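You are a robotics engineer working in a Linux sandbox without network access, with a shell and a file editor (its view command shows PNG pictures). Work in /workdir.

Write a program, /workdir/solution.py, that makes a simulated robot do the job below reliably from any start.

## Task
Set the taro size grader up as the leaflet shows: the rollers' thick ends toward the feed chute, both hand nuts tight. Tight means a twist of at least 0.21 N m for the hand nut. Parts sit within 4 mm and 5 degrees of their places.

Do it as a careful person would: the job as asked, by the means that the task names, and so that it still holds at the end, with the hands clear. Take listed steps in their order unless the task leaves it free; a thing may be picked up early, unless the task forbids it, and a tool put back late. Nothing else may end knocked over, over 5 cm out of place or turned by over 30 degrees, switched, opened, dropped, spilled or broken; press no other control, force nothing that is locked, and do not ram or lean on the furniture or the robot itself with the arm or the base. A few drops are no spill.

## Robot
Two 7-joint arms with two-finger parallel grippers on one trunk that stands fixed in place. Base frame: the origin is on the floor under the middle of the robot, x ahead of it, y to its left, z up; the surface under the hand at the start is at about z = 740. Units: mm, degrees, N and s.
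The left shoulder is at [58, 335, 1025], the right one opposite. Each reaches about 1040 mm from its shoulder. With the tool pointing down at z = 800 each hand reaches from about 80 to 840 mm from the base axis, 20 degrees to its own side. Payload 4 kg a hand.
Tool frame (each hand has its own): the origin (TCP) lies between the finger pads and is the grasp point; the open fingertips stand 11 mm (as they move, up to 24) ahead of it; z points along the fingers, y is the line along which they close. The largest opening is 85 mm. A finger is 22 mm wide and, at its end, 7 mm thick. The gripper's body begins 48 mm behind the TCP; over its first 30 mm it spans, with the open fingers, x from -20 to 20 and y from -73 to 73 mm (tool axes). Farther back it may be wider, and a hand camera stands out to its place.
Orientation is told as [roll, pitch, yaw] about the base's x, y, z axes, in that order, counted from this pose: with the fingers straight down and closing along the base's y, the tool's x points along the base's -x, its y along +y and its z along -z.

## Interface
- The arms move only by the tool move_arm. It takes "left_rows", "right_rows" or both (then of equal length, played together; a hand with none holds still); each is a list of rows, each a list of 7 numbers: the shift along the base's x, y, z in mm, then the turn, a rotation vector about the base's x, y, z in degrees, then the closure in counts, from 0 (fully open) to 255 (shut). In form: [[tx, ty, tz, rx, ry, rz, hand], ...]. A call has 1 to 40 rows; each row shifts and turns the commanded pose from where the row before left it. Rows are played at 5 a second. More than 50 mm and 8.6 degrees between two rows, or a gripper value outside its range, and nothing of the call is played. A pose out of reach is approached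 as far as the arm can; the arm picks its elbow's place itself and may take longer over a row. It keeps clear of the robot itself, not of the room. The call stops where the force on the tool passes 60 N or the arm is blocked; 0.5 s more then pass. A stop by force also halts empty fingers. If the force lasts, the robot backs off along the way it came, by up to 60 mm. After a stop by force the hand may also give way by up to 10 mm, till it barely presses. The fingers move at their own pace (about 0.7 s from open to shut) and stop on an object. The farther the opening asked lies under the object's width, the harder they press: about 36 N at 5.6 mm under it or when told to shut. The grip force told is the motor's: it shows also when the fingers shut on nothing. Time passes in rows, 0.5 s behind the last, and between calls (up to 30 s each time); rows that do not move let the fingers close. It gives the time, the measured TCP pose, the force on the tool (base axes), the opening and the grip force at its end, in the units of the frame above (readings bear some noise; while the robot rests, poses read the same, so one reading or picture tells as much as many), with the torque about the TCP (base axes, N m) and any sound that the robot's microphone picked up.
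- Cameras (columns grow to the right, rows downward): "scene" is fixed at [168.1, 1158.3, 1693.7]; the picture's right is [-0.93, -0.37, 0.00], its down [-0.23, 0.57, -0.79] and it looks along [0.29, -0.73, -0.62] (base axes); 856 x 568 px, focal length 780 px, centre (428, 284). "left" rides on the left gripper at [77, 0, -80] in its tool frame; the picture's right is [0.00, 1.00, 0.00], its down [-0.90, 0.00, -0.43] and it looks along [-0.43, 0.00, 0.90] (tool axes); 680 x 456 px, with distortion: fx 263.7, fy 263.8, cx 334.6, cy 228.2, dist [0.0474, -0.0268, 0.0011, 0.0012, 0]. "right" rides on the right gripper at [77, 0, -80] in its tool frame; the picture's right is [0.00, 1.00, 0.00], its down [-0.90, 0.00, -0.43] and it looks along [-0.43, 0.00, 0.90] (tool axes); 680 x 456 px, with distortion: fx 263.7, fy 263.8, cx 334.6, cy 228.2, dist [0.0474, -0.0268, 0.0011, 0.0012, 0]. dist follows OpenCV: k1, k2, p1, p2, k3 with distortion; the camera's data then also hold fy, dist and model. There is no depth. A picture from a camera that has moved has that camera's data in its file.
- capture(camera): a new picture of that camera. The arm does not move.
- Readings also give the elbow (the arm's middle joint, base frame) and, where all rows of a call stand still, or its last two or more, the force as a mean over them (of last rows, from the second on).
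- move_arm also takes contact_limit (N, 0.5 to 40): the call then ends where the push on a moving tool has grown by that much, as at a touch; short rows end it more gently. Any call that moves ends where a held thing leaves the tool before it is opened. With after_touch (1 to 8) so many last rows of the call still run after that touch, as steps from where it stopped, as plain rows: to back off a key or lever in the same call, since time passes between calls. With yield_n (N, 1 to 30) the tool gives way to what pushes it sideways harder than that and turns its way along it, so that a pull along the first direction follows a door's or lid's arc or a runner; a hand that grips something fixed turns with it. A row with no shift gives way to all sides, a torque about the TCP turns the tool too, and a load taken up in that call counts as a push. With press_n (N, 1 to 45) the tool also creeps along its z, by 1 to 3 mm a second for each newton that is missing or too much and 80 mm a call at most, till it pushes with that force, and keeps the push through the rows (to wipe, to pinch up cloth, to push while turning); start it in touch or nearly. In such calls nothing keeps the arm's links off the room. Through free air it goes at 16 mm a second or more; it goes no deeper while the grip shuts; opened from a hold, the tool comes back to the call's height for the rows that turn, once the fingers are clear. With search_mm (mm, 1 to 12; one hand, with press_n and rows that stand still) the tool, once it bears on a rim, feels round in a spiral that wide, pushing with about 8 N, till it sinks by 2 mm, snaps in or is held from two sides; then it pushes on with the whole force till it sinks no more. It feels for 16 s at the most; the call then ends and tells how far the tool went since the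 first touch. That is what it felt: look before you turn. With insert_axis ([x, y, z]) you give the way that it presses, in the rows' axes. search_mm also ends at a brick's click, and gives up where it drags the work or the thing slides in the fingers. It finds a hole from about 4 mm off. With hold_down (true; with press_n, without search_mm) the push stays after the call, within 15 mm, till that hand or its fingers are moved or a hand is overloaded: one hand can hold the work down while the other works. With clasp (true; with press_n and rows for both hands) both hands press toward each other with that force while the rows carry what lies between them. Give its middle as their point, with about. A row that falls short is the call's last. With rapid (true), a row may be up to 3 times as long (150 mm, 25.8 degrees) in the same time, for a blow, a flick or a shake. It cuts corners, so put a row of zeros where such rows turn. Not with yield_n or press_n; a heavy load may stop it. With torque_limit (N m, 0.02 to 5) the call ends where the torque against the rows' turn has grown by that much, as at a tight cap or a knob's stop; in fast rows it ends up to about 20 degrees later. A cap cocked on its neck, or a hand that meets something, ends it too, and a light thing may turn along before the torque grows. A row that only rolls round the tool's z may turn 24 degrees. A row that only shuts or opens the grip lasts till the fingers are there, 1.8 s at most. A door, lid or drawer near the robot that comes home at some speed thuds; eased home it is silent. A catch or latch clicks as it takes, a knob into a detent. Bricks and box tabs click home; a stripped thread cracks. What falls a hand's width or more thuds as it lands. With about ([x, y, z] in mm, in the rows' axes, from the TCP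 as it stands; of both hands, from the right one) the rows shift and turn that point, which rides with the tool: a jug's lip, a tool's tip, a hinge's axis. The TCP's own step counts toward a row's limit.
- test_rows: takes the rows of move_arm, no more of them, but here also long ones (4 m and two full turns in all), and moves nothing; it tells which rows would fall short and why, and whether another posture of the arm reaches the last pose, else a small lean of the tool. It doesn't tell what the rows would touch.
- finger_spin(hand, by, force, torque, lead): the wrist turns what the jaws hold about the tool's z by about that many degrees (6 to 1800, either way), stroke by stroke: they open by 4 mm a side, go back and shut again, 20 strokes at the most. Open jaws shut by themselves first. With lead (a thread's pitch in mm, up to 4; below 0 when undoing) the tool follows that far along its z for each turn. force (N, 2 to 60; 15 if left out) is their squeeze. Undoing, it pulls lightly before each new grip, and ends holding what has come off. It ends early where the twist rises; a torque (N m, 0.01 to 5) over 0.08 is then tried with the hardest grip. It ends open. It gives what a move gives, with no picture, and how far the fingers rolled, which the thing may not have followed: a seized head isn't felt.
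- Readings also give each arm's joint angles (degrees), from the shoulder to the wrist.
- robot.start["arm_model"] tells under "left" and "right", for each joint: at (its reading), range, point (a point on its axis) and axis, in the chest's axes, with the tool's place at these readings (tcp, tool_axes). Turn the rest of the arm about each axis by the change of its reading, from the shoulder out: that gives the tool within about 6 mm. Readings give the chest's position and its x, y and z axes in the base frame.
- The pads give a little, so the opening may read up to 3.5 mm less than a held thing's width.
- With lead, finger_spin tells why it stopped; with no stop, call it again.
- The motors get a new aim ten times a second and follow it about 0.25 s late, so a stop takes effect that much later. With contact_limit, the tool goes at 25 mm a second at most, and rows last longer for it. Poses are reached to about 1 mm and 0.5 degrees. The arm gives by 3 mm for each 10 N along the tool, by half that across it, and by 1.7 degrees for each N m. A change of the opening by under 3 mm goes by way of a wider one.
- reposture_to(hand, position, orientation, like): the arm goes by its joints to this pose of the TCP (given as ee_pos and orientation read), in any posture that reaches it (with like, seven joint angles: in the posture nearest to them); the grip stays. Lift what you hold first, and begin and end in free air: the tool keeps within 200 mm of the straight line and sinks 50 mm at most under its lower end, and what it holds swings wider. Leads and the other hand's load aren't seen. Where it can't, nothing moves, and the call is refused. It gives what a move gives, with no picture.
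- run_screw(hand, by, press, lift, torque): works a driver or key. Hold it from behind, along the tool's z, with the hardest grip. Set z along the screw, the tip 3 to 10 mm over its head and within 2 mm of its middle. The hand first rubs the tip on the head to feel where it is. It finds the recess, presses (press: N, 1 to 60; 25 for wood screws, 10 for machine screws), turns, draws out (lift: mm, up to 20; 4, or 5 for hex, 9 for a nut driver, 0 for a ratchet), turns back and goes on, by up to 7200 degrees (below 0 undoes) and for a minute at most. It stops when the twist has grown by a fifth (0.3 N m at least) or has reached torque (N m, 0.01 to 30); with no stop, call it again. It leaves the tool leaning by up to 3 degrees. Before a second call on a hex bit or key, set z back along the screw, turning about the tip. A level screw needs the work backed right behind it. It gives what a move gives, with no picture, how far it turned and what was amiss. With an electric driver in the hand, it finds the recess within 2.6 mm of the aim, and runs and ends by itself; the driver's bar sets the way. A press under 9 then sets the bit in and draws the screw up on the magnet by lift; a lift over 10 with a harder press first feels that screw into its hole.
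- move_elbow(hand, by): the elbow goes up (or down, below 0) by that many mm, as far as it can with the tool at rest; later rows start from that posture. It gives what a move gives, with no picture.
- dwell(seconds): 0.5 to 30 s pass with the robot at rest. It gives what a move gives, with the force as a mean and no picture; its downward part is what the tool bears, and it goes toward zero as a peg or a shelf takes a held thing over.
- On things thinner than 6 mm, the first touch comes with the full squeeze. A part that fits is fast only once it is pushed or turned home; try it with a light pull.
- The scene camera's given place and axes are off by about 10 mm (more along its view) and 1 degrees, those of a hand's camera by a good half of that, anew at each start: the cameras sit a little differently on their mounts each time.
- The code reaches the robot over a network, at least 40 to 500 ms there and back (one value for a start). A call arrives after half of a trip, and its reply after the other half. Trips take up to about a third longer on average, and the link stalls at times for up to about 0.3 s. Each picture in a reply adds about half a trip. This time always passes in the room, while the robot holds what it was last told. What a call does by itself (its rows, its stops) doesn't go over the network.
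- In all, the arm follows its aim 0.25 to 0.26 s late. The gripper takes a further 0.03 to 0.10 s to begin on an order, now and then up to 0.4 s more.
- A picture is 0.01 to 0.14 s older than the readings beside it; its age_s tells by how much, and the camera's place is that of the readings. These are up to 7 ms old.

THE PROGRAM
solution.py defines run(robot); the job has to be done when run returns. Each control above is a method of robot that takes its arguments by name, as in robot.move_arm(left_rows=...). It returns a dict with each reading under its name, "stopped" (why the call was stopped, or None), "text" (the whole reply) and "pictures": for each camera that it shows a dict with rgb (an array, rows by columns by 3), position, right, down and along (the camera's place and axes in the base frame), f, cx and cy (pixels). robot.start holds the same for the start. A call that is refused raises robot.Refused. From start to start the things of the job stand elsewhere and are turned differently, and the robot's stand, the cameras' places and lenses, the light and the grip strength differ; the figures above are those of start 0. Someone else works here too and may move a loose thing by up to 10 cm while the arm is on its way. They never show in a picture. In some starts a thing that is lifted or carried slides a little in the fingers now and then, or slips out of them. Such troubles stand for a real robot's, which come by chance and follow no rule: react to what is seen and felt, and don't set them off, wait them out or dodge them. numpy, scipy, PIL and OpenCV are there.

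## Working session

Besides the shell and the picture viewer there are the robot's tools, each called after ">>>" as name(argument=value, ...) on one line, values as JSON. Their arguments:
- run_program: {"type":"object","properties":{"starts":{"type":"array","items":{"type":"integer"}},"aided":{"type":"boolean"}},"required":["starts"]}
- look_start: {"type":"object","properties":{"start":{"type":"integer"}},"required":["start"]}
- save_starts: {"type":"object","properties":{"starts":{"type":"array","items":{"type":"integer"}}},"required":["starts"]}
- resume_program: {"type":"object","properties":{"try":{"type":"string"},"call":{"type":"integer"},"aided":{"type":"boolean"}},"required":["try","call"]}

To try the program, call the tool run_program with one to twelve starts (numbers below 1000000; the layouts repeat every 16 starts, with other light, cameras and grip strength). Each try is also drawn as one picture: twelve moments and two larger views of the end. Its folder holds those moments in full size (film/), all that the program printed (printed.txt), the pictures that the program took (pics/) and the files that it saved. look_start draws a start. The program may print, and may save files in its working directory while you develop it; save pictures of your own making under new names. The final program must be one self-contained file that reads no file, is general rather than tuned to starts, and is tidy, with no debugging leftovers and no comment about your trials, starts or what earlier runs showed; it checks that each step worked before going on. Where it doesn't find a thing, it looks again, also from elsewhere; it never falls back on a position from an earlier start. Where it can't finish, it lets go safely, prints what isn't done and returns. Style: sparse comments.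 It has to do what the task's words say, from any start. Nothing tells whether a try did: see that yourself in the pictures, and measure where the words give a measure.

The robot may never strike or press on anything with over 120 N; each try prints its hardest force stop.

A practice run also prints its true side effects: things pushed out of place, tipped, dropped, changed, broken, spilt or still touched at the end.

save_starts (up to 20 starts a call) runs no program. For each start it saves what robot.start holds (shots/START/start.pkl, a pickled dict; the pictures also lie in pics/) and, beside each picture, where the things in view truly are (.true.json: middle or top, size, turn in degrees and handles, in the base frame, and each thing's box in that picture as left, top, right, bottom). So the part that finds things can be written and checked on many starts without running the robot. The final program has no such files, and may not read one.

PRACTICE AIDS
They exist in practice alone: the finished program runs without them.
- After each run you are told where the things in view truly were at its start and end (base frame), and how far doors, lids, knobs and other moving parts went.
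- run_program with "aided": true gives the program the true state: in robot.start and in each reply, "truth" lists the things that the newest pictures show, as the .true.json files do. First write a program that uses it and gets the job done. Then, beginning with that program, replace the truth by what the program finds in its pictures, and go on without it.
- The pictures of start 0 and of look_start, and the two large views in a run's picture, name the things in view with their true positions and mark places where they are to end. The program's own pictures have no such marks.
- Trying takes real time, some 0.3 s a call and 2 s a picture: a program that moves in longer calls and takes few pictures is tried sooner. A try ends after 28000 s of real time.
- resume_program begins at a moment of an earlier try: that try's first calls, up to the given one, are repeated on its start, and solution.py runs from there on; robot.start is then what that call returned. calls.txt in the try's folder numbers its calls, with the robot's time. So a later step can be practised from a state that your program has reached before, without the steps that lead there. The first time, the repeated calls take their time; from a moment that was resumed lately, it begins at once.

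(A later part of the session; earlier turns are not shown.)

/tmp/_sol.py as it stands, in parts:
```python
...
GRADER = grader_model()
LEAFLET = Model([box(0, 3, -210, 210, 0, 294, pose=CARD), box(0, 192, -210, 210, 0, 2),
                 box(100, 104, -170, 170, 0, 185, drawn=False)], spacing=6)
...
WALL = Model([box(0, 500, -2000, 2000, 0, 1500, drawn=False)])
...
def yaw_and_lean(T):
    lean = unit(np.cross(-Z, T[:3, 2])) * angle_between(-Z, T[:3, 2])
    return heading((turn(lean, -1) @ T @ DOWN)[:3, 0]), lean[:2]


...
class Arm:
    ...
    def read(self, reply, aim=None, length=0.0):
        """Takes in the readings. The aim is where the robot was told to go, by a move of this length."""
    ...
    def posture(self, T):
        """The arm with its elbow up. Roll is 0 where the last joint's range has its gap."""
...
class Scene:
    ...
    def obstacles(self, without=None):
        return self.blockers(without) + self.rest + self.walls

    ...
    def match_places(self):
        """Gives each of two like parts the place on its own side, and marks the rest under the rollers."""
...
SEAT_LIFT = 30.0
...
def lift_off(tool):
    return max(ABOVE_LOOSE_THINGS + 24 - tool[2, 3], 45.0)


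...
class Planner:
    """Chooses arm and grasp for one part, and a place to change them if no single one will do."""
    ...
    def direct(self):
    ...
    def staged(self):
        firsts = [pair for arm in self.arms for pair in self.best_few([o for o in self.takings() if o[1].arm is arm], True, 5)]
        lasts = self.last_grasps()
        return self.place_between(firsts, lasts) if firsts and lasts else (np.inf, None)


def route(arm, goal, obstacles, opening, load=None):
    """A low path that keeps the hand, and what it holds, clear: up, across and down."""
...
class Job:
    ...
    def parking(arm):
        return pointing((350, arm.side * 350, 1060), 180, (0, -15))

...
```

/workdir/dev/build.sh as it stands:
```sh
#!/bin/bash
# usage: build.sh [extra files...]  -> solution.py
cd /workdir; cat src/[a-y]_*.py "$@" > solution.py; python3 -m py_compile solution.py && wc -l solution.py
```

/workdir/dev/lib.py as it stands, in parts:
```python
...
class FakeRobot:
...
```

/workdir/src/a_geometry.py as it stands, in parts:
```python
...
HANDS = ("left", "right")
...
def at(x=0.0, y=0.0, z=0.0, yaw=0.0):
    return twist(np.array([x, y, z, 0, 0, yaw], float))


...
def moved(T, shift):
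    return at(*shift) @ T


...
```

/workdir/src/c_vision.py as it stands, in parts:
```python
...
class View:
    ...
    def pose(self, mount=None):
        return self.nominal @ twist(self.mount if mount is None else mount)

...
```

```bash
cd /workdir && cat src/h_plan.py src/i_job.py dev/rec.py dev/run1.py dev/lib.py
```

```text
# ---------------------------------------------------------------- planning

Move = namedtuple("Move", "arm grasp target")
ABOVE_LOOSE_THINGS = TABLE + 72
SEAT_LIFT = 30.0


def cheapest(options, extra):
    """The option with the least cost, of (cost, option) pairs whose extra cost is dear to work out."""
    best = (np.inf, None)
    for cost, option in sorted(options, key=lambda pair: pair[0]):
        if cost >= best[0]:
            break
        best = min(best, (cost + extra(option), option), key=lambda pair: pair[0])
    return best


def lift_off(tool):
    return max(ABOVE_LOOSE_THINGS + 24 - tool[2, 3], 45.0)


def let_go_opening(grasp):
    return round(grasp.width + 7)


def crowding(arm, tool, opening, obstacles, least):
    """What it costs to bring the hand straight down to this pose; infinite if it has less room than least."""
    if carry(tool, hand_model(opening).corners)[:, 2].min() < TABLE + 0.8:
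        return np.inf
    room = arm_room(arm, tool, obstacles) - 20
    for lift in (0, 14, 30, 50):
        room = gap(hand_model(opening), moved(tool, (0, 0, lift)), obstacles, min(room, 14))
        if room < least:
            return np.inf
    return ((14 - room) / 7) ** 2


def arm_room(arm, tool, obstacles):
    posture = arm.posture(tool)
    links = np.vstack([along_line(posture.elbow, posture.wrist, 30), along_line(posture.wrist, tool[:3, 3], 30)[:3]])
    return min(model.clearance(carry(inv(pose), links), 120) for model, pose in obstacles) - 55


class Planner:
    """Chooses arm and grasp for one part, and a place to change them if no single one will do."""

    def __init__(self, scene, arms, part, obstacles=None):
        self.scene, self.arms, self.part = scene, arms, part
        self.obstacles = scene.obstacles(part) if obstacles is None else obstacles
        self.known = {}

    def room(self, arm, grasp, pose, taking):
        opening, tool = grasp.opening if taking else let_go_opening(grasp), pose @ grasp.tool
        key = (arm.hand, opening, taking, tool.round(1).tobytes())
            itself = [(self.part.model, pose)] if taking else []
            self.known[key] = crowding(arm, tool, opening, self.obstacles + itself, 2.5 if taking else -2.5 if self.part.kind is BAR else 1.5)

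    def takings(self):
        tools = [(grasp, self.part.pose @ grasp.tool) for grasp in self.part.kind.grasps]
        options = [(grasp.cost + arm.strain(tool, lift_off(tool)), Move(arm, grasp, self.part.pose))
                   for arm in self.arms for grasp, tool in tools]
        return [option for option in options if option[0] < np.inf]

    def seatings(self, arm, grasp):
        if self.part.kind is NUT and angle_between(grasp.tool[:3, 2], -Z) > 3:
            return []
        targets = [self.part.goal @ alike for alike in self.part.kind.alike]
        options = [(arm.strain(target @ grasp.tool, SEAT_LIFT), Move(arm, grasp, target)) for target in targets]
        return [option for option in options if option[0] < np.inf]

    def direct(self):
        options = [(cost + more, move) for cost, taking in self.takings()
                   for more, move in self.seatings(taking.arm, taking.grasp)]

        def extra(move):
            cost = self.room(*move, False)
            return cost if cost == np.inf else cost + self.room(move.arm, move.grasp, self.part.pose, True)

        return cheapest(options, extra)

    def best_few(self, options, taking, count=8):
        found = []
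        for cost, move in sorted(options, key=lambda pair: pair[0]):
            if len(found) >= count and cost > found[count - 1][0]:
                break
            if not any(move.arm is other.arm and move.grasp is other.grasp for _, other in found):
                cost += self.room(*move, taking)
                found = sorted(found + [(cost, move)] * (cost < np.inf), key=lambda pair: pair[0])
        return found[:count]

    def free_places(self):
        """Bare spots on the bench in front of the robot, the handiest first."""
        scene, model = self.scene, self.part.model
        spots = level(np.mgrid[280:640:35, -420:460:35].reshape(2, -1).T, TABLE)
        local = carry(inv(scene.grader), spots)[:, :2]
        spots = spots[((local > scene.limits[0] + model.radius + 30) & (local < scene.limits[1] - model.radius - 30)).all(1)]
        detour = norm(spots - self.part.pose[:3, 3], axis=1) + 1.5 * norm(spots - self.part.goal[:3, 3], axis=1)
        return [(cost / 400, spot) for cost, spot in sorted(zip(detour, spots.tolist()))]

    def place_between(self, firsts, lasts):
        """The best of the first moves to a bare spot from which one of the last grasps can take the part."""
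        best, tried = (np.inf, None), 0
        for cost, spot in self.free_places():
            options = []
            for yaw in range(0, 360, 30):
                pose = at(*spot, yaw) @ self.part.kind.rests[0]
                first, last = ([(c + m.arm.strain(pose @ m.grasp.tool, lift_off(pose @ m.grasp.tool)), m._replace(target=pose))
                                for c, m in moves] for moves in (firsts, lasts))
                first, last = min(first, key=lambda pair: pair[0]), min(last, key=lambda pair: pair[0])
                options.append((cost + first[0] + last[0], (first[1], last[1])))

            def extra(pair):
                if gap(self.part.model, pair[0].target, self.obstacles, 30) < 30:
                    return np.inf
                return self.room(*pair[0], False) + self.room(*pair[1], True)

            found = cheapest([option for option in options if option[0] < best[0]], extra)
            if found[1] is not None and found[0] < best[0]:
                best = (found[0], found[1][0])
            tried += best[1] is not None
            if tried > 25:
                break
        return best

    def last_grasps(self):
        return self.best_few([(cost + grasp.cost, move) for arm in self.arms for grasp in self.part.kind.grasps
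                              for cost, move in self.seatings(arm, grasp)], False)

    def staged(self):
        firsts = [pair for arm in self.arms for pair in self.best_few([o for o in self.takings() if o[1].arm is arm], True, 5)]
        lasts = self.last_grasps()
        return self.place_between(firsts, lasts) if firsts and lasts else (np.inf, None)


def route(arm, goal, obstacles, opening, load=None):
    """A low path that keeps the hand, and what it holds, clear: up, across and down."""
    bodies = [(hand_model(opening), SAME)] + ([load] if load else [])
    start = arm.aim

    def room(T, enough):
        return min(gap(model, T @ grip, obstacles, enough) for model, grip in bodies)

    def clear(poses, margin):
        return all(room(T, margin) >= margin and arm_room(arm, T, obstacles) > 5 for T in poses[1::2] + poses[::2])

    tight = [min(room(T, 12), 12) - 2 for T in (start, goal)]
    lowest = max(start[2, 3], goal[2, 3])
    for height, bow in sorted(itertools.product(np.arange(lowest, max(lowest, TABLE + 330) + 1, 20), (0, 70, 160)),
                              key=lambda pair: pair[0] + 0.4 * pair[1]):
        first, last = (arm.within_reach(moved(T, (0, 0, height - T[2, 3]))) for T in (start, goal))
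        across = arm.sweep(first, last)
        inward = unit((arm.shoulder - (first + last)[:3, 3] / 2) * (1, 0, 0))
        across = [arm.within_reach(moved(T, inward * bow * np.sin(np.pi * (k + 1) / len(across))))
                  for k, T in enumerate(across)]
        up, down = ([arm.within_reach(T) for T in glide(a, b, step=30)] for a, b in ((start, first), (last, goal)))
        fine = [T for a, b in zip([first] + across, across) for T in glide(a, b, step=24)]
        if (min(arm.posture(T).span for T in across) > SHORTEST_SPAN - 10
                and clear(fine, 14 if norm(first - last) > 25 else min(tight)) and clear(up, tight[0]) and clear(down, tight[1])):
            return up + [first] + across + [last] + down
    raise Setback("no clear way for the hand")


# ---------------------------------------------------------------- the job

IN_HAND = np.array([6, 0.4, 6, 0.8, 8, 0.8])
TIGHT = 0.3


class Job:
    def __init__(self, robot):
        self.robot = robot
        self.arms = [Arm(robot, hand) for hand in HANDS]
        self.scene = None
        self.holder = self.held = self.grasp = None

    def travel(self, arm, poses, opening=None):
        near_wall = arm.side < 0
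        stopped = arm.travel(poses, opening, 45 if near_wall else 100)
        if stopped:
            raise Setback(stopped)

    def go(self, arm, goal, opening=None):
        for other in self.arms:
            if other is not arm and norm(other.pose[:3, 3] - self.parking(other)[:3, 3]) > 30:
                self.go_alone(other, self.parking(other))
        self.go_alone(arm, goal, opening)

    def go_alone(self, arm, goal, opening=None):
        if self.scene is None or self.scene.limits is None:
            return self.travel(arm, arm.sweep(arm.aim, goal), opening)
        load = (self.held.model, inv(self.grasp.tool)) if arm is self.holder else None
        width = round(max(arm.opening, opening or 0))
        self.travel(arm, route(arm, goal, self.scene.obstacles(self.held), width, load), opening)

    @staticmethod
    def parking(arm):
        return pointing((350, arm.side * 350, 1060), 180, (0, -15))

    def look_from(self, arm, pose):
        self.go(arm, arm.within_reach(pose), 85)
        return arm.look()

    def survey(self):
        """Finds the grader, corrects both cameras' mounts on it, and finds all else."""
        views, close, grader = [], [], None
        for arm in self.arms[::-1]:
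            self.go_alone(arm, self.parking(arm))
        for arm in self.arms:
            views.append(self.look_from(arm, self.parking(arm)))
            for x, y, z in ((680, 330, 1060), (540, 60, 1080)):
                close.append(self.look_from(arm, pointing((x, arm.side * y, z), 180, (0, -25))))
            grader = find_grader(close[-2:]) if grader is None else grader
            if grader is None:
                raise Setback("the grader is not to be seen")
            for y, yaw, lean in ((-40, 90, 12), (120, 0, 5), (200, -90, 8), (330, 0, 0)):
                close.append(self.look_from(arm, grader @ pointing((-50, arm.side * y, 225), 180 + arm.side * yaw, (0, -lean))))
            views.append(self.look_from(arm, pointing((380, arm.side * 60, 1030), 180, (0, -10))))
        found = fit(GRADER, grader, close, reaches=(10, 10, 6, 4, 2.5, 2, 2), calibrate=True)
        trace('grader', untwist(found.pose), found.match, [a.mount for a in self.arms])
        self.scene = Scene(found.pose)
        self.scene.find_surroundings(views + close)
        self.scene.search(views + close)
        self.scene.match_places()

    def take(self, part, arm, grasp):
        tool = part.pose @ grasp.tool
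        self.go(arm, moved(tool, (0, 0, lift_off(tool))), grasp.opening)
        found = self.scene.measure(part, part.pose, [arm.look()])
        before, part.pose = part.pose, found and found.pose
        if not found or norm(carry(before, part.model.corners) - carry(part.pose, part.model.corners), axis=1).max() > 6:
            raise Setback("it is not where it was")
        tool = part.pose @ grasp.tool
        over = moved(tool, (0, 0, lift_off(tool)))
        stopped = arm.play([over] + glide(over, moved(tool, (0, 0, 6)), step=5), rest=0, contact_limit=8)
        stopped = stopped or arm.play(glide(arm.aim, tool, step=2), contact_limit=8)
        trace('at grasp', untwist(inv(tool) @ arm.pose))
        if stopped:
            raise Setback(stopped)
        arm.play([], opening=0, rest=3)
        trace('closed', arm.opening, arm.force)
        found = self.scene.measure(part, part.pose, [arm.look()], FREE)
        if not found or abs(arm.opening - grasp.width) > 5:
            arm.play([], opening=grasp.opening, rest=3)
            raise Setback("the fingers did not close on it")
        self.holder, self.held, self.grasp = arm, part, grasp._replace(tool=inv(part.pose) @ arm.pose)
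        self.travel(arm, glide(arm.aim, moved(arm.aim, (0, 0, 8)), step=4) + glide(moved(arm.aim, (0, 0, 8)), over, step=20))
        trace('lifted', arm.opening, arm.force, self.robot.last[arm.hand + '_torque'])

    def check_hold(self):
        """Measures how the part sits in the fingers."""
        arm, part = self.holder, self.held
        view = arm.look()
        pads = arm.pose @ at(z=fingertip(self.grasp.width) - 10)
        found = self.scene.measure(part, arm.pose @ inv(self.grasp.tool), [view], IN_HAND, axes=pads)
        if not found:
            raise Setback("it is not in the fingers as it was")
        self.grasp = self.grasp._replace(tool=inv(found.pose) @ arm.pose)

    def put(self, target, seat):
        arm, part = self.holder, self.held
        tool = target @ self.grasp.tool
        self.go(arm, moved(tool, (0, 0, SEAT_LIFT if seat else lift_off(tool))))
        self.check_hold()
        tool = target @ self.grasp.tool
        entry = {ROLLER.name: 17, BAR.name: 24, NUT.name: 14}.get(part.kind.name, 10) if seat else 6
        over = moved(tool, (0, 0, entry))
        arm.play(glide(arm.aim, over, step=10))
        trace('over', untwist(inv(over) @ arm.pose), arm.force)
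        stopped = arm.play(glide(arm.aim, moved(tool, (0, 0, -3)), step=1.2), contact_limit=4)
        trace('down', stopped, untwist(inv(tool) @ arm.pose), 'height %.1f' % (arm.pose[2, 3] - tool[2, 3]), arm.force, self.robot.last[arm.hand + '_torque'])
        if seat and part.kind is NUT:
            arm.look()
            for k in range(5):
                reply = arm.read(self.robot.finger_spin(hand=arm.hand, by=1080, force=15, torque=TIGHT, lead=1.25))
                trace('spin', 'height %.1f' % (arm.pose[2, 3] - tool[2, 3]), arm.opening, arm.force, reply['text'])
                arm.look()
                if 'twist' in reply['text'] or 'tight' in reply['text']:
                    break
        arm.play([], opening=let_go_opening(self.grasp), rest=3)
        trace('opened', arm.opening, arm.force)
        part.pose, self.holder, self.held = target, None, None
        self.travel(arm, glide(arm.aim, arm.within_reach(moved(arm.aim, (0, 0, 45 if seat else lift_off(tool)))), step=12))
        found = self.scene.measure(part, target, [arm.look()], np.array([5, 5, 3, 2, 2, 5.0]) if seat else ON_TABLE)
        if found:
            part.pose = found.pose
        part.fitted = seat

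    def fit_part(self, part):
        for _ in range(4):
            try:
                if part.pose is None:
                    arm = min(self.arms, key=lambda a: -norm(a.pose[:3, 3] - self.parking(a)[:3, 3]))
                    if not self.scene.search([self.look_from(arm, moved(arm.aim, (0, 0, 120)))]):
                        continue
                planner = Planner(self.scene, self.arms, part)
                cost, move = planner.direct()
                seat = move is not None
                if not seat:
                    cost, move = planner.staged()
                if move is None:
                    raise Setback("no grasp reaches it")
                trace('PLAN', part.kind.name, move.arm.hand, 'seat' if seat else 'stage', round(cost, 2), 'pick', (part.pose @ move.grasp.tool)[:3, 3], yaw_and_lean(part.pose @ move.grasp.tool), 'put', (move.target @ move.grasp.tool)[:3, 3], yaw_and_lean(move.target @ move.grasp.tool), move.grasp.opening)
                self.take(part, move.arm, move.grasp)
                self.put(move.target, seat)
                if part.fitted:
                    return
            except Setback as setback:
                trace('SETBACK', part.kind.name, setback)
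                if self.held or 'not where' not in str(setback):
                    self.robot.capture(camera='scene')
                    raise

    def work(self):
        self.survey()
        for step in self.scene.steps:
            for part in step:
                self.fit_part(part)
        for arm in self.arms:
            self.go(arm, self.parking(arm))


# ---- development only
import pickle, time, traceback
np.set_printoptions(precision=2, suppress=True, linewidth=250)
_T = open('trace.txt', 'w'); _R = []
def trace(*a):
    print(f'[{_R[0].n} t={_R[0].last["t"]:.0f} cpu={time.process_time():.0f}]' if _R else '', *a, file=_T, flush=True)
class Recorder:
    def __init__(s, robot):
        s._r = robot; s.start = robot.start; s.Refused = robot.Refused; s.log = []; s.last = robot.start
        s._f = open('log.pkl', 'wb'); s._put('start', {}, robot.start); s.n = 0; _R.append(s)
    def _put(s, name, kw, reply):
        r = dict(reply)
        r['pictures'] = {c: {k: v for k, v in p.items() if k != 'rgb'} for c, p in reply.get('pictures', {}).items()}
        pickle.dump((name, kw, r), s._f); s._f.flush()
    def __getattr__(s, name):
        def call(**kw):
            reply = getattr(s._r, name)(**kw); s.n += 1
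            s._put(name, kw, reply)
            if name != 'capture': s.last = reply
            extra = [l for l in reply.get('text', '').split('\n') if l and not l.startswith(('left_', 'right_', 't:', 'chest', 'left joints allow', 'right joints allow', 'truth'))]
            if name == 'move_elbow': extra = [l for l in extra if 'out of reach' not in l]
            if name != 'capture' and (extra or reply.get('stopped')):
                trace('   *', name, {k: v for k, v in kw.items() if not k.endswith('rows')}, 'stopped=', reply.get('stopped'), extra)
            return reply
        return call
def run(robot):
    try:
        Job(Recorder(robot)).work()
    except Exception:
        trace(traceback.format_exc()); print(traceback.format_exc()[-300:])
import pickle, glob, os
_src=''.join(open(f).read() for f in sorted(glob.glob('/workdir/src/[a-y]_*.py')))
open('/tmp/_sol.py','w').write(_src)
exec(compile(_src,'/tmp/_sol.py','exec'))
def overlay(view,items,scale=2,blockers=(),crop=None):
    im=cv2.resize(np.clip(view.rgb*170,0,255).astype(np.uint8),None,fx=scale,fy=scale,interpolation=cv2.INTER_CUBIC)
    cl=cv2.resize(view.clear(),None,fx=scale,fy=scale); cs,_=cv2.findContours(cl,cv2.RETR_LIST,cv2.CHAIN_APPROX_NONE); cv2.drawContours(im,cs,-1,(0,90,255),1)
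    U=[]
    for m,T in items:
        idx,uv,n,b=visible_edges(view,m,T,blockers)
        if not len(idx): continue
        off,st=find_edges(view,m.colour[idx],uv,n,b,2); U.append(uv)
        for p,o,s,bb in zip(uv,off,st,b):
            q=((p+.5)*scale-.5)*16
            cv2.circle(im,(int(q[0]),int(q[1])),14,((0,255,0) if bb else (0,255,255)) if abs(o)<1 and s>.02 else (255,0,255),-1,cv2.LINE_AA,4)
    if crop and U:
        U=np.vstack(U)*scale; c=(U.min(0)+U.max(0))/2
        im=cv2.getRectSubPix(im,crop,(float(int(c[0]))+.5,float(int(c[1]))+.5))
    elif crop: im=cv2.resize(im,crop)
    return im
def sheet(ims,cols,path='/tmp/a.png'):
    ims=list(ims)
    while len(ims)%cols: ims.append(np.zeros_like(ims[0]))
    cv2.imwrite(path,np.vstack([np.hstack(ims[i:i+cols]) for i in range(0,len(ims),cols)])[...,::-1])
def load005():
    S=pickle.load(open('/workdir/runs/005_start0/shots.pkl','rb'))
    names=sorted(glob.glob('/workdir/runs/005_start0/pics/*_left.png'))[1:]+sorted(glob.glob('/workdir/runs/005_start0/pics/*_right.png'))[1:]
    M={h:np.zeros(7) for h in HANDS}
    return {int(n.split('/')[-1][:3]):View(s['pic'],M[s['hand']],s['w']) for n,s in zip(names,S)},M
def fit_dims(build,d,free,poses,views,blockers=(),iters=4,sig=2.0,spread=ON_TABLE,calibrate=False,reaches=(3,2,2)):
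    """poses: list of pose, views: list of list"""
    d=dict(d)
    for it in range(iters):
        m=build(d); A=[];R=[];W=[]
        for k,(T,vs) in enumerate(zip(poses,views)):
            r=fit(m,T,vs,spread,reaches,blockers,calibrate=calibrate); poses[k]=r.pose
        ms=[]
        for key in free:
            m2=build({**d,key:d[key]+0.01})
            from scipy.spatial import cKDTree
            f=lambda q:np.c_[q.points,q.along,q.first,q.second]
            dist,j=cKDTree(f(m2)).query(f(m)); dp=(m2.points[j]-m.points)/0.01; dp[dist>0.03]=0
            ms.append(dp)
        for T,vs in zip(poses,views):
            for v in vs:
                idx,uv,n,b=visible_edges(v,m,T,blockers)
                if not len(idx): continue
                off,st=find_edges(v,m.colour[idx],uv,n,b,2.5)
                A.append(np.array([((v.project(carry(T,m.points[idx]+0.01*dp[idx]))-uv)*n).sum(1)/0.01 for dp in ms]).T); R.append(off); W.append(ramp(st,.015,.15))
        A=np.vstack(A);R=np.concatenate(R);W=np.concatenate(W); x=np.zeros(len(free))
        for sc in (1.5,1,.6,.6):
            w=W/(1+((R-A@x)/sc)**2); H=A.T@(A*w[:,None])+np.eye(len(free))/sig**2; x=np.linalg.solve(H,A.T@(w*R))
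        for key,dx in zip(free,x): d[key]=round(float(d[key]+dx),2)
        print(it,'match',round(r.match,3),'rms',np.sqrt((w*(R-A@x)**2).sum()/w.sum()).round(3),'maxstep',abs(x).max().round(2))
    print(d); return d

import json
from PIL import Image
def load_log(run):
    out=[]
    with open(run+'/log.pkl','rb') as f:
        while True:
            try: out.append(pickle.load(f))
            except (EOFError,pickle.UnpicklingError): break
    files=[p for p in sorted(glob.glob(run+'/pics/*.png'),key=lambda p:int(p.split('/')[-1].split('_')[0])) if not p.split('/')[-1].startswith('000_')]
    k=0
    for name,kw,r in out:
        for c,p in r.get('pictures',{}).items():
            if name=='start': p['file']=f'{run}/pics/000_{c}.png'
            else: p['file']=files[k] if k<len(files) else None; k+=1
    return out
def with_rgb(p): return {**p,'rgb':np.array(Image.open(p['file']).convert('RGB'))}
def load_views(run,M=None):
    M=M or {h:np.zeros(7) for h in HANDS}; V={}; last=None
    for n,(name,kw,r) in enumerate(load_log(run)):
        if name!='capture': last=r
        elif kw['camera']!='scene':
            h=kw['camera']; v=View(with_rgb(r['pictures'][h]),M[h],last[h+'_grip_width']); v.hand=h; v.last=last; v.truth=r.get('truth'); V[n]=v
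    return V,M
np.set_printoptions(precision=2,suppress=True,linewidth=180)
def survey(run):
    V,M=load_views(run); vs=list(V.values())
    T=find_grader([vs[2],vs[1]])
    r=fit(GRADER,T,vs[1:7]+vs[9:15],reaches=(10,6,4,2.5,2),calibrate=True)
    return V,M,r
def trace(*a): print(*a)
class FakeRobot:
    def __init__(s,run):
        s.log=load_log(run); s.n=0; s.start=s._get(0); s.last=s.start; s.Refused=RuntimeError
    def _get(s,n):
        r=dict(s.log[n][2]); r['pictures']={c:with_rgb(p) for c,p in r['pictures'].items()}; return r
    def __getattr__(s,name):
        def call(**kw):
            s.n+=1
            if s.n>=len(s.log): raise EOFError('end of log')
            assert s.log[s.n][0]==name,(s.n,name,s.log[s.n][0])
            r=s._get(s.n)
            if name!='capture': s.last=r
            return r
        return call
```

View /workdir/start0/pics/000_scene.png

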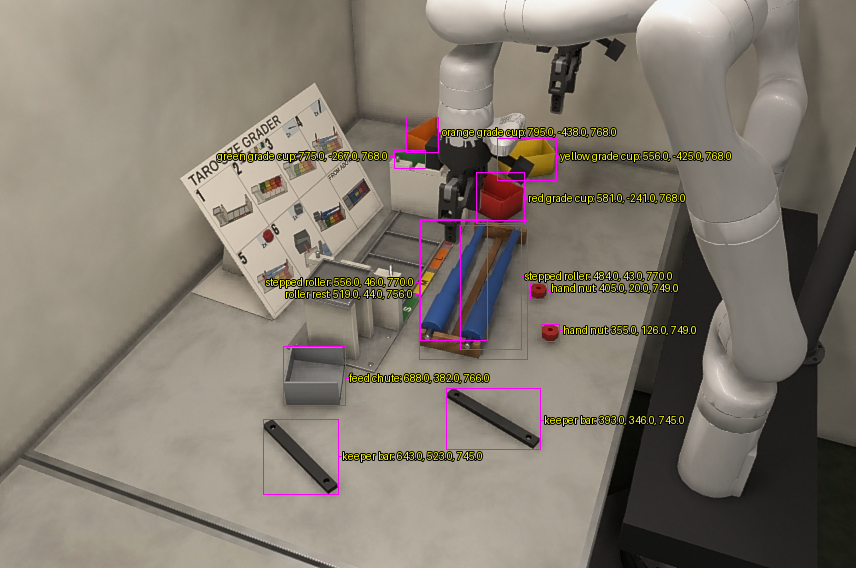

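```bash
cd /workdir && cat /tmp/t3.py; ls /tmp/*.pkl; ls runs; ls runs/007_start2 | head; cat tools_list.py
```

```text
import time,sys
exec(open('dev/lib.py').read())
cal=pickle.load(open('/tmp/cal2.pkl','rb')); out={}
_trace=trace
for run,(M,G,Lf) in cal.items():
    V,M=load_views(run,M); vs=list(V.values())
    trace=lambda *a:None
    t=time.time(); sc=Scene(G); sc.find_surroundings(vs); ok=sc.search(vs); sc.match_places()
    truth={(x['name'],tuple(x['centre']),x['yaw']) for v in vs for x in v.truth}
    print(run,ok,round(time.time()-t,1),end=' ')
    for p in sc.parts:
        if p.pose is None: print(p.kind.name,'MISSING',end='; '); continue
        d,n,yaw=min((norm(np.array(c[:2])-p.pose[:2,3]),n,y) for n,c,y in truth if p.kind.name.split()[0] in n and 'rest' not in n)
        e=wrap(heading(p.pose[:,0])-yaw-90); e=e if p.kind in (CHUTE,ROLLER) else wrap(2*e)/2
        print(f'{p.kind.name.split()[0]} {d:.1f}'+(f'/{e:.1f}' if p.kind is not NUT else ''),end='; ')
    print()
    out[run]=(G,sc.sights[1][1],sc.limits,[p.pose for p in sc.parts])
pickle.dump(out,open('/tmp/scenes.pkl','wb'))
/tmp/cal.pkl
/tmp/cal2.pkl
/tmp/scenes.pkl
003_start14
004_start0
005_start0
006_start0
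007_start10
007_start14
007_start15
007_start17
007_start2
007_start3
007_start5
007_start7
calls.txt
film
film.png
log.pkl
pics
printed.txt
solution.py
import json,glob,pickle,sys,os
for s in sorted(map(int,os.listdir('shots'))):
    th={}
    for c in ['scene','left','right']:
        for t in json.load(open(f'shots/{s}/pics/000_{c}.true.json'))['things']:
            th[(t['name'],tuple(t['centre']))]=t
    d=pickle.load(open(f'shots/{s}/start.pkl','rb'))
    print(s,d['left_ee_pos'],d['right_ee_pos'],d['left_orientation'],d['right_orientation'], 'f',d['pictures']['scene']['f'],d['pictures']['left']['f'],d['pictures']['right']['f'])
    print('   ','; '.join(f"{k[0].split()[0] if 'cup' in k[0] else k[0].split()[-1]} {int(k[1][0])},{int(k[1][1])},{int(k[1][2])} y{int(t['yaw'])}" for k,t in sorted(th.items())))
```

```bash
cd /workdir && cat > dev/tplan.py <<'EOF'
import time,sys
exec(open('dev/lib.py').read())
S=pickle.load(open('/tmp/scenes.pkl','rb'))
def make(run):
    G,Lf,lim,poses=S[run]
    sc=Scene(G); sc.sights=[(GRADER,G),(LEAFLET,Lf)]; sc.limits=lim
    sc.walls=[(WALL,G@at(x=lim[1,0])),(WALL,G@at(y=lim[0,1],yaw=-90))]
    for p,T in zip(sc.parts,poses): p.pose=T
    sc.match_places()
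    rb=FakeRobot(run); arms=[Arm(rb,h) for h in HANDS]
    for a in arms: teleport(a,Job.parking(a))
    return sc,arms
def teleport(a,T): a.pose=a.aim=T; a.roll=a.posture(T).roll
def fmt(T):
    y,l=yaw_and_lean(T); return '(%d,%d,%d y%d l%d,%d)'%(*T[:3,3],y,*l)
if __name__=='__main__':
  for run in S:
    if len(sys.argv)>1 and run.split('start')[1] not in sys.argv[1:]: continue
    sc,arms=make(run); print(run)
    for part in sc.parts:
        for _ in range(3):
            t=time.time(); pl=Planner(sc,arms,part); cost,move=pl.direct(); seat=move is not None; t1=time.time()-t
            if not seat: cost,move=pl.staged()
            t2=time.time()-t
            if move is None: print('  ',part.kind.name,'NO PLAN',part.pose[:3,3]); part.pose=part.goal; break
            a=move.arm; tool=part.pose@move.grasp.tool; msg=''
            try:
                g=moved(tool,(0,0,lift_off(tool))); r1=route(a,g,sc.obstacles(),move.grasp.opening); teleport(a,g)
                t3=move.target@move.grasp.tool; g=moved(t3,(0,0,SEAT_LIFT if seat else lift_off(t3)))
                r2=route(a,g,sc.obstacles(part),round(move.grasp.width),(part.model,inv(move.grasp.tool))); teleport(a,g)
                msg='routes %d/%d z %d/%d'%(len(r1),len(r2),max(T[2,3] for T in r1),max(T[2,3] for T in r2))
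            except Setback as e: msg='ROUTE FAIL '+str(e)
            print('  ',part.kind.name,a.hand,'seat' if seat else 'STAGE','%.1f'%cost,fmt(tool),'->',fmt(move.target@move.grasp.tool),move.grasp.opening,msg,'cpu %.1f %.1f %.1f'%(t1,t2,time.time()-t))
            part.pose=move.target
            if seat: break
EOF
export OMP_NUM_THREADS=1 OPENBLAS_NUM_THREADS=1; (timeout 500 python3 dev/tplan.py 2 3 5 7 > /tmp/p1.txt 2>&1 &  timeout 500 python3 dev/tplan.py 10 14 15 17 > /tmp/p2.txt 2>&1; wait); cat /tmp/p1.txt /tmp/p2.txt
```

```text
runs/007_start2
   red cup right seat 0.9 (341,-162,795 y-72 l7,2) -> (692,-64,800 y179 l0,-7) 22 routes 26/27 z 1060/960 cpu 1.1 1.1 2.0
   orange cup right seat 0.6 (752,-246,795 y-172 l0,-7) -> (637,-18,800 y-90 l7,0) 22 routes 14/24 z 920/960 cpu 0.7 0.7 1.4
   yellow cup right seat 0.7 (483,-326,795 y175 l0,-7) -> (637,66,800 y-90 l7,0) 22 routes 17/19 z 840/880 cpu 1.0 1.0 2.0
   green cup right seat 2.3 (575,-218,794 y-108 l21,-7) -> (637,148,799 y-90 l22,0) 22 routes 11/21 z 859/959 cpu 1.3 1.3 1.8
   roller left seat 0.8 (556,93,781 y89 l0,0) -> (726,73,868 y89 l0,-14) 52 routes 24/12 z 1060/938 cpu 0.5 0.5 0.7
   roller left seat 0.5 (484,93,781 y89 l0,0) -> (659,73,869 y89 l0,0) 52 routes 12/12 z 918/939 cpu 0.6 0.6 0.8
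   keeper bar left seat 4.8 (554,411,765 y-175 l0,0) -> (694,204,891 y179 l0,0) 34 routes 21/13 z 939/941 cpu 0.2 0.2 0.4
   keeper bar right seat 3.2 (387,68,765 y-68 l0,0) -> (694,-153,891 y179 l0,0) 34 ROUTE FAIL no clear way for the hand cpu 0.5 0.5 2.2
   hand nut left seat 1.0 (432,426,771 y132 l0,0) -> (624,204,906 y179 l0,0) 47 routes 15/14 z 941/936 cpu 0.8 0.8 0.9
Traceback (most recent call last):
  File "/workdir/dev/tplan.py", line 23, in <module>
    if not seat: cost,move=pl.staged()
                           ~~~~~~~~~^^
  File "/tmp/_sol.py", line 1051, in staged
    firsts = [pair for arm in self.arms for pair in self.best_few([o for o in self.takings() if o[1].arm is arm], True, 5)]
                                                    ~~~~~~~~~~~~~^^^^^^^^^^^^^^^^^^^^^^^^^^^^^^^^^^^^^^^^^^^^^^^^^^^^^^^^^
  File "/tmp/_sol.py", line 1009, in best_few
    found = sorted(found + [(cost, move)] * (cost < np.inf), key=lambda pair: pair[0])
                           ~~~~~~~~~~~~~~~^~~~~~~~~~~~~~~~~
TypeError: can't multiply sequence by non-int of type 'numpy.bool'
runs/007_start10
   red cup right seat 0.6 (501,-335,795 y132 l0,0) -> (693,-164,800 y-179 l0,0) 22 routes 18/19 z 1060/960 cpu 1.2 1.2 1.6
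   orange cup right seat 1.4 (761,-543,795 y123 l-12,-8) -> (636,-114,800 y90 l-14,0) 22 routes 17/22 z 920/960 cpu 0.4 0.4 1.0
   yellow cup right seat 0.4 (544,-463,795 y163 l0,0) -> (636,-32,800 y-89 l0,0) 22 routes 15/21 z 860/880 cpu 0.5 0.5 1.3
   green cup right seat 1.2 (699,-358,795 y80 l14,-2) -> (635,49,800 y90 l14,0) 22 routes 34/22 z 920/960 cpu 0.6 0.6 1.3
   roller right seat 0.9 (540,49,781 y-99 l0,0) -> (725,-26,868 y-89 l0,-14) 52 routes 31/13 z 916/938 cpu 0.6 0.6 1.1
   roller right seat 0.6 (469,61,781 y-99 l0,0) -> (656,-26,869 y-89 l0,-7) 52 routes 13/13 z 918/939 cpu 0.7 0.7 0.9
   keeper bar left seat 4.9 (506,331,766 y-177 l0,-7) -> (690,104,892 y-179 l0,-7) 34 routes 15/14 z 1060/942 cpu 0.2 0.2 0.3
Traceback (most recent call last):
  File "/workdir/dev/tplan.py", line 23, in <module>
    if not seat: cost,move=pl.staged()
                           ~~~~~~~~~^^
  File "/tmp/_sol.py", line 1051, in staged
    firsts = [pair for arm in self.arms for pair in self.best_few([o for o in self.takings() if o[1].arm is arm], True, 5)]
                                                    ~~~~~~~~~~~~~^^^^^^^^^^^^^^^^^^^^^^^^^^^^^^^^^^^^^^^^^^^^^^^^^^^^^^^^^
  File "/tmp/_sol.py", line 1009, in best_few
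    found = sorted(found + [(cost, move)] * (cost < np.inf), key=lambda pair: pair[0])
                           ~~~~~~~~~~~~~~~^~~~~~~~~~~~~~~~~
TypeError: can't multiply sequence by non-int of type 'numpy.bool'
```

```bash
cd /workdir && sed -i 's/found + \[(cost, move)\] \* (cost < np.inf)/found + [(cost, move)] * bool(cost < np.inf)/' src/h_plan.py && export OMP_NUM_THREADS=1 OPENBLAS_NUM_THREADS=1; (timeout 500 python3 dev/tplan.py 2 3 5 7 > /tmp/p1.txt 2>&1 &  timeout 500 python3 dev/tplan.py 10 14 15 17 > /tmp/p2.txt 2>&1; wait); cat /tmp/p1.txt /tmp/p2.txt | awk '/runs/ || /FAIL/ || /STAGE/ || /NO PLAN/ || /Error/ || /chute/ || ($5+0>4) || ($4+0>4)'
```

```text
runs/007_start2
   keeper bar left seat 4.8 (554,411,765 y-175 l0,0) -> (694,204,891 y179 l0,0) 34 routes 21/13 z 939/941 cpu 0.2 0.2 0.4
   keeper bar right seat 3.2 (387,68,765 y-68 l0,0) -> (694,-153,891 y179 l0,0) 34 ROUTE FAIL no clear way for the hand cpu 0.3 0.3 1.5
   hand nut left STAGE 3.6 (568,338,771 y114 l0,0) -> (455,35,771 y45 l0,0) 47 routes 16/14 z 936/856 cpu 0.2 10.7 11.0
   feed chute left seat 2.1 (817,407,792 y-139 l14,-17) -> (654,253,929 y-90 l22,0) 23 routes 34/16 z 937/959 cpu 0.3 0.3 1.3
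runs/007_start3
   keeper bar left seat 4.7 (564,454,765 y-137 l0,0) -> (693,203,891 y-179 l0,0) 34 routes 26/14 z 939/941 cpu 0.5 0.5 0.8
   keeper bar left seat 6.9 (499,340,767 y-11 l-5,-29) -> (681,-154,892 y0 l0,-29) 34 routes 30/57 z 941/982 cpu 0.2 0.2 1.1
   hand nut left STAGE 7.2 (868,252,768 y139 l-19,-22) -> (588,391,768 y135 l-21,-21) 47 routes 26/17 z 942/936 cpu 0.2 4.5 5.0
   feed chute left seat 0.3 (680,438,793 y-143 l0,0) -> (652,258,930 y-89 l0,0) 23 routes 13/16 z 936/960 cpu 0.4 0.4 0.5
runs/007_start5
   green cup right STAGE 3.8 (721,-246,795 y80 l0,0) -> (562,-210,795 y-90 l0,0) 22 routes 35/38 z 920/960 cpu 1.7 12.2 13.3
   keeper bar left seat 4.7 (483,479,765 y143 l0,0) -> (694,205,891 y179 l0,0) 34 routes 18/15 z 939/941 cpu 0.5 0.5 0.6
   keeper bar right seat 4.8 (403,336,767 y-164 l5,-21) -> (685,-152,893 y179 l0,-22) 34 routes 17/20 z 860/943 cpu 0.2 0.2 0.5
   hand nut left STAGE 3.3 (613,342,770 y-78 l-14,-2) -> (558,319,770 y-75 l-14,-3) 47 ROUTE FAIL no clear way for the hand cpu 0.7 7.0 8.6
   feed chute left seat 0.3 (703,454,793 y153 l0,0) -> (653,279,930 y89 l0,0) 23 routes 13/17 z 936/960 cpu 0.3 0.3 0.4
runs/007_start7
   keeper bar left seat 5.6 (354,262,766 y-83 l7,0) -> (690,103,892 y179 l0,-7) 34 routes 25/20 z 1060/942 cpu 0.8 0.8 1.0
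   keeper bar left STAGE 5.6 (534,258,765 y141 l0,0) -> (560,-70,765 y89 l0,0) 34 routes 13/12 z 942/836 cpu 0.1 2.9 3.1
   hand nut left STAGE 3.5 (666,264,770 y-85 l-14,-1) -> (555,207,770 y30 l7,-12) 47 routes 35/43 z 936/936 cpu 0.5 5.7 7.0
   feed chute left seat 0.3 (651,451,793 y121 l0,0) -> (652,178,930 y-90 l0,0) 23 routes 15/28 z 936/960 cpu 0.5 0.5 0.7
runs/007_start10
   keeper bar left seat 4.9 (506,331,766 y-177 l0,-7) -> (690,104,892 y-179 l0,-7) 34 routes 15/14 z 1060/942 cpu 0.2 0.2 0.3
   keeper bar left STAGE 6.8 (742,319,766 y-95 l7,0) -> (487,-243,766 y150 l-3,-6) 34 routes 19/26 z 942/936 cpu 0.1 5.1 5.5
   hand nut left STAGE 6.4 (652,259,770 y-91 l-14,0) -> (555,-103,770 y-14 l-3,-14) 41 routes 19/50 z 936/956 cpu 0.3 6.0 7.0
   feed chute left seat 0.3 (589,415,793 y-104 l0,0) -> (652,178,930 y90 l0,0) 23 routes 41/31 z 838/960 cpu 0.5 0.5 0.8
runs/007_start14
   orange cup right seat 0.5 (644,-425,795 y116 l0,0) -> (636,-17,800 y89 l0,0) 22 ROUTE FAIL no clear way for the hand cpu 1.0 1.0 2.6
   keeper bar left seat 4.7 (551,404,765 y115 l0,0) -> (693,203,891 y179 l0,0) 34 routes 16/16 z 939/941 cpu 0.6 0.6 0.8
   keeper bar left seat 6.9 (393,343,767 y166 l7,29) -> (681,-154,892 y0 l0,-29) 34 routes 15/33 z 941/962 cpu 0.1 0.1 0.5
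   hand nut NO PLAN [788.82 118.47 740.  ]
   feed chute left seat 0.3 (718,439,793 y170 l0,0) -> (653,258,930 y-90 l0,0) 23 routes 13/22 z 936/960 cpu 0.2 0.2 0.3
runs/007_start15
   keeper bar left seat 4.9 (467,396,766 y159 l-2,-7) -> (690,104,892 y179 l0,-7) 34 routes 15/16 z 1060/942 cpu 0.3 0.3 0.4
   feed chute left STAGE 3.7 (816,250,795 y165 l-3,-14) -> (592,332,795 y119 l-12,-7) 23 routes 13/13 z 936/880 cpu 0.1 2.8 3.0
   feed chute left seat 0.3 (646,312,793 y-150 l0,0) -> (653,178,930 y89 l0,0) 23 routes 17/25 z 840/960 cpu 0.3 0.3 0.5
runs/007_start17
   keeper bar left seat 4.7 (688,550,765 y-96 l0,0) -> (693,204,891 y-179 l0,0) 34 routes 32/19 z 939/941 cpu 0.4 0.4 0.8
   keeper bar right seat 6.3 (508,339,767 y-157 l11,-27) -> (682,-153,892 y-179 l0,-29) 34 ROUTE FAIL no clear way for the hand cpu 0.3 0.3 1.7
   hand nut left STAGE 6.5 (863,378,768 y-178 l0,-29) -> (623,448,768 y-135 l21,-21) 47 routes 13/13 z 941/876 cpu 0.2 5.8 6.0
   hand nut left STAGE 5.2 (770,371,770 y-67 l-13,-5) -> (459,33,770 y165 l3,14) 47 routes 23/30 z 936/956 cpu 0.2 7.4 8.2
   feed chute left seat 0.3 (508,445,793 y-156 l0,0) -> (652,259,930 y90 l0,0) 23 routes 14/24 z 838/960 cpu 0.4 0.4 0.6
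```

```bash
cd /workdir && dev/build.sh dev/rec.py dev/run1.py
```

```text
1272 solution.py
```

>>> run_program(starts=[0,3,7,15], aided=true)

```text
start 0: the program ran to its end; ended at 184 s after 86 calls; force stops 0; side effects: none; picture: runs/008_start0/film.png
truly, at the start (base frame, mm): green grade cup middle [775.0, -267.0, 768.0], turned -150.0 degrees; yellow grade cup middle [556.0, -425.0, 768.0], turned 127.0 degrees; orange grade cup middle [795.0, -438.0, 768.0], turned -19.0 degrees; red grade cup middle [581.0, -241.0, 768.0], turned 68.0 degrees; stepped roller middle [484.0, 43.0, 770.0], turned -87.0 degrees; keeper bar middle [393.0, 346.0, 745.0], turned 72.0 degrees; stepped roller middle [556.0, 46.0, 770.0], turned -87.0 degrees; keeper bar middle [643.0, 523.0, 745.0], turned 64.0 degrees; feed chute middle [688.0, 382.0, 766.0], turned -159.0 degrees; hand nut middle [355.0, 126.0, 749.0], turned -1.0 degrees; hand nut middle [405.0, 20.0, 749.0], turned 142.0 degrees; roller rest middle [519.0, 44.0, 756.0], turned -87.0 degrees
truly, at the end (base frame, mm): green grade cup middle [775.0, -267.0, 768.0], turned -150.0 degrees; yellow grade cup middle [556.0, -425.0, 768.0], turned 127.0 degrees; orange grade cup middle [705.0, -435.0, 768.0], turned -16.0 degrees; red grade cup middle [694.0, -101.0, 774.0], turned -91.0 degrees; stepped roller middle [484.0, 43.0, 770.0], turned -87.0 degrees; keeper bar middle [393.0, 346.0, 745.0], turned 72.0 degrees; stepped roller middle [556.0, 46.0, 770.0], turned -87.0 degrees; keeper bar middle [643.0, 523.0, 745.0], turned 64.0 degrees; feed chute middle [688.0, 382.0, 766.0], turned -159.0 degrees; hand nut middle [355.0, 126.0, 749.0], turned -1.0 degrees;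 hand nut middle [405.0, 20.0, 749.0], turned 142.0 degrees; roller rest middle [519.0, 44.0, 756.0], turned -87.0 degrees; leaflet middle [914.0, 47.0, 873.0], turned -95.0 degrees
lf.put(move.target, seat)
    ~~~~~~~~^^^^^^^^^^^^^^^^^^^
  File "solution.py", line 1184, in put
    self.check_hold()
    ~~~~~~~~~~~~~~~^^
  File "solution.py", line 1177, in check_hold
    raise Setback("it is not in the fingers as it was")
<run_path>.Setback: it is not in the fingers as it was

start 3: the program ran to its end; ended at 331 s after 149 calls; force stops 0; side effects: grader keeper is still touched; picture: runs/008_start3/film.png
truly, at the start (base frame, mm): green grade cup middle [625.0, -270.0, 768.0], turned -115.0 degrees; yellow grade cup middle [460.0, -391.0, 768.0], turned -119.0 degrees; orange grade cup middle [768.0, -429.0, 768.0], turned 49.0 degrees; red grade cup middle [419.0, -207.0, 768.0], turned -9.0 degrees; stepped roller middle [477.0, 67.0, 770.0], turned -91.0 degrees; keeper bar middle [513.0, 339.0, 745.0], turned 79.0 degrees; stepped roller middle [549.0, 66.0, 770.0], turned -91.0 degrees; keeper bar middle [565.0, 454.0, 745.0], turned 132.0 degrees; feed chute middle [717.0, 415.0, 766.0], turned -143.0 degrees; hand nut middle [383.0, 173.0, 749.0], turned 172.0 degrees; hand nut middle [876.0, 247.0, 749.0], turned 77.0 degrees; roller rest middle [512.0, 66.0, 756.0], turned -91.0 degrees
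truly, at the end (base frame, mm): green grade cup middle [694.0, 153.0, 774.0], turned -90.0 degrees; yellow grade cup middle [693.0, 68.0, 778.0], turned -91.0 degrees; orange grade cup middle [694.0, -17.0, 774.0], turned 90.0 degrees; red grade cup middle [694.0, -103.0, 774.0], turned -89.0 degrees; stepped roller middle [660.0, 23.0, 858.0], turned -90.0 degrees; keeper bar middle [513.0, 339.0, 745.0], turned 79.0 degrees; stepped roller middle [730.0, 24.0, 858.0], turned -90.0 degrees; keeper bar middle [696.0, 203.0, 898.0], turned 90.0 degrees; feed chute middle [717.0, 415.0, 766.0], turned -143.0 degrees; hand nut middle [383.0, 173.0, 749.0], turned 172.0 degrees; hand nut middle [876.0, 247.0, 749.0], turned 77.0 degrees; roller rest middle [513.0, 66.0, 756.0], turned -91.0 degrees; leaflet middle [902.0, -14.0, 873.0], turned -93.0 degrees
lf.put(move.target, seat)
    ~~~~~~~~^^^^^^^^^^^^^^^^^^^
  File "solution.py", line 1184, in put
    self.check_hold()
    ~~~~~~~~~~~~~~~^^
  File "solution.py", line 1177, in check_hold
    raise Setback("it is not in the fingers as it was")
<run_path>.Setback: it is not in the fingers as it was

start 7: the program ran to its end; ended at 217 s after 102 calls; force stops 0; side effects: none; picture: runs/008_start7/film.png
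truly, at the start (base frame, mm): green grade cup middle [724.0, -387.0, 768.0], turned -110.0 degrees; yellow grade cup middle [438.0, -528.0, 768.0], turned 17.0 degrees; orange grade cup middle [676.0, -530.0, 768.0], turned 171.0 degrees; red grade cup middle [475.0, -353.0, 768.0], turned -78.0 degrees; stepped roller middle [465.0, -41.0, 770.0], turned -94.0 degrees; keeper bar middle [355.0, 265.0, 745.0], turned 6.0 degrees; stepped roller middle [537.0, -45.0, 770.0], turned -94.0 degrees; keeper bar middle [534.0, 259.0, 745.0], turned -128.0 degrees; feed chute middle [615.0, 434.0, 766.0], turned 122.0 degrees; hand nut middle [667.0, 260.0, 749.0], turned -171.0 degrees; hand nut middle [332.0, 42.0, 749.0], turned 170.0 degrees; roller rest middle [500.0, -43.0, 756.0], turned -94.0 degrees
truly, at the end (base frame, mm): green grade cup middle [723.0, -388.0, 768.0], turned -111.0 degrees; yellow grade cup middle [695.0, -32.0, 774.0], turned 90.0 degrees; orange grade cup middle [693.0, -117.0, 774.0], turned -90.0 degrees; red grade cup middle [696.0, -203.0, 774.0], turned -91.0 degrees; stepped roller middle [465.0, -41.0, 770.0], turned -94.0 degrees; keeper bar middle [355.0, 265.0, 745.0], turned 6.0 degrees; stepped roller middle [537.0, -45.0, 770.0], turned -94.0 degrees; keeper bar middle [534.0, 259.0, 745.0], turned -128.0 degrees; feed chute middle [615.0, 434.0, 766.0], turned 122.0 degrees; hand nut middle [667.0, 260.0, 749.0], turned -171.0 degrees; hand nut middle [332.0, 42.0, 749.0], turned 170.0 degrees; leaflet middle [905.0, -87.0, 873.0], turned -84.0 degrees; roller rest middle [500.0, -43.0, 756.0], turned -94.0 degrees

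    ~~~~~~~~~~~~~^^^^^^
  File "solution.py", line 1224, in fit_part
    self.take(part, move.arm, move.grasp)
    ~~~~~~~~~^^^^^^^^^^^^^^^^^^^^^^^^^^^^
  File "solution.py", line 1165, in take
    raise Setback("the fingers did not close on it")
<run_path>.Setback: the fingers did not close on it

start 15: the program ran to its end; ended at 363 s after 157 calls; force stops 0; side effects: none; picture: runs/008_start15/film.png
truly, at the start (base frame, mm): green grade cup middle [733.0, -356.0, 768.0], turned -122.0 degrees; yellow grade cup middle [548.0, -531.0, 768.0], turned 150.0 degrees; orange grade cup middle [694.0, -556.0, 768.0], turned 94.0 degrees; red grade cup middle [512.0, -335.0, 768.0], turned -112.0 degrees; stepped roller middle [475.0, -49.0, 770.0], turned -87.0 degrees; keeper bar middle [470.0, 396.0, 745.0], turned 69.0 degrees; stepped roller middle [547.0, -45.0, 770.0], turned -87.0 degrees; keeper bar middle [500.0, 216.0, 745.0], turned -74.0 degrees; feed chute middle [830.0, 290.0, 766.0], turned 75.0 degrees; hand nut middle [468.0, 313.0, 749.0], turned 134.0 degrees; hand nut middle [398.0, 34.0, 749.0], turned -53.0 degrees; roller rest middle [510.0, -47.0, 756.0], turned -87.0 degrees
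truly, at the end (base frame, mm): green grade cup middle [697.0, 54.0, 778.0], turned -91.0 degrees; yellow grade cup middle [694.0, -33.0, 774.0], turned -90.0 degrees; orange grade cup middle [696.0, -117.0, 774.0], turned 89.0 degrees; red grade cup middle [694.0, -202.0, 774.0], turned -90.0 degrees; stepped roller middle [660.0, -74.0, 858.0], turned -90.0 degrees; keeper bar middle [470.0, 395.0, 745.0], turned 69.0 degrees; stepped roller middle [729.0, -76.0, 858.0], turned -90.0 degrees; keeper bar middle [500.0, 216.0, 745.0], turned -74.0 degrees; feed chute middle [830.0, 290.0, 766.0], turned 75.0 degrees; hand nut middle [468.0, 313.0, 749.0], turned 134.0 degrees; hand nut middle [398.0, 34.0, 749.0], turned -53.0 degrees; roller rest middle [510.0, -47.0, 756.0], turned -87.0 degrees

    ~~~~~~~~~~~~~^^^^^^
  File "solution.py", line 1224, in fit_part
    self.take(part, move.arm, move.grasp)
    ~~~~~~~~~^^^^^^^^^^^^^^^^^^^^^^^^^^^^
  File "solution.py", line 1165, in take
    raise Setback("the fingers did not close on it")
<run_path>.Setback: the fingers did not close on it
```

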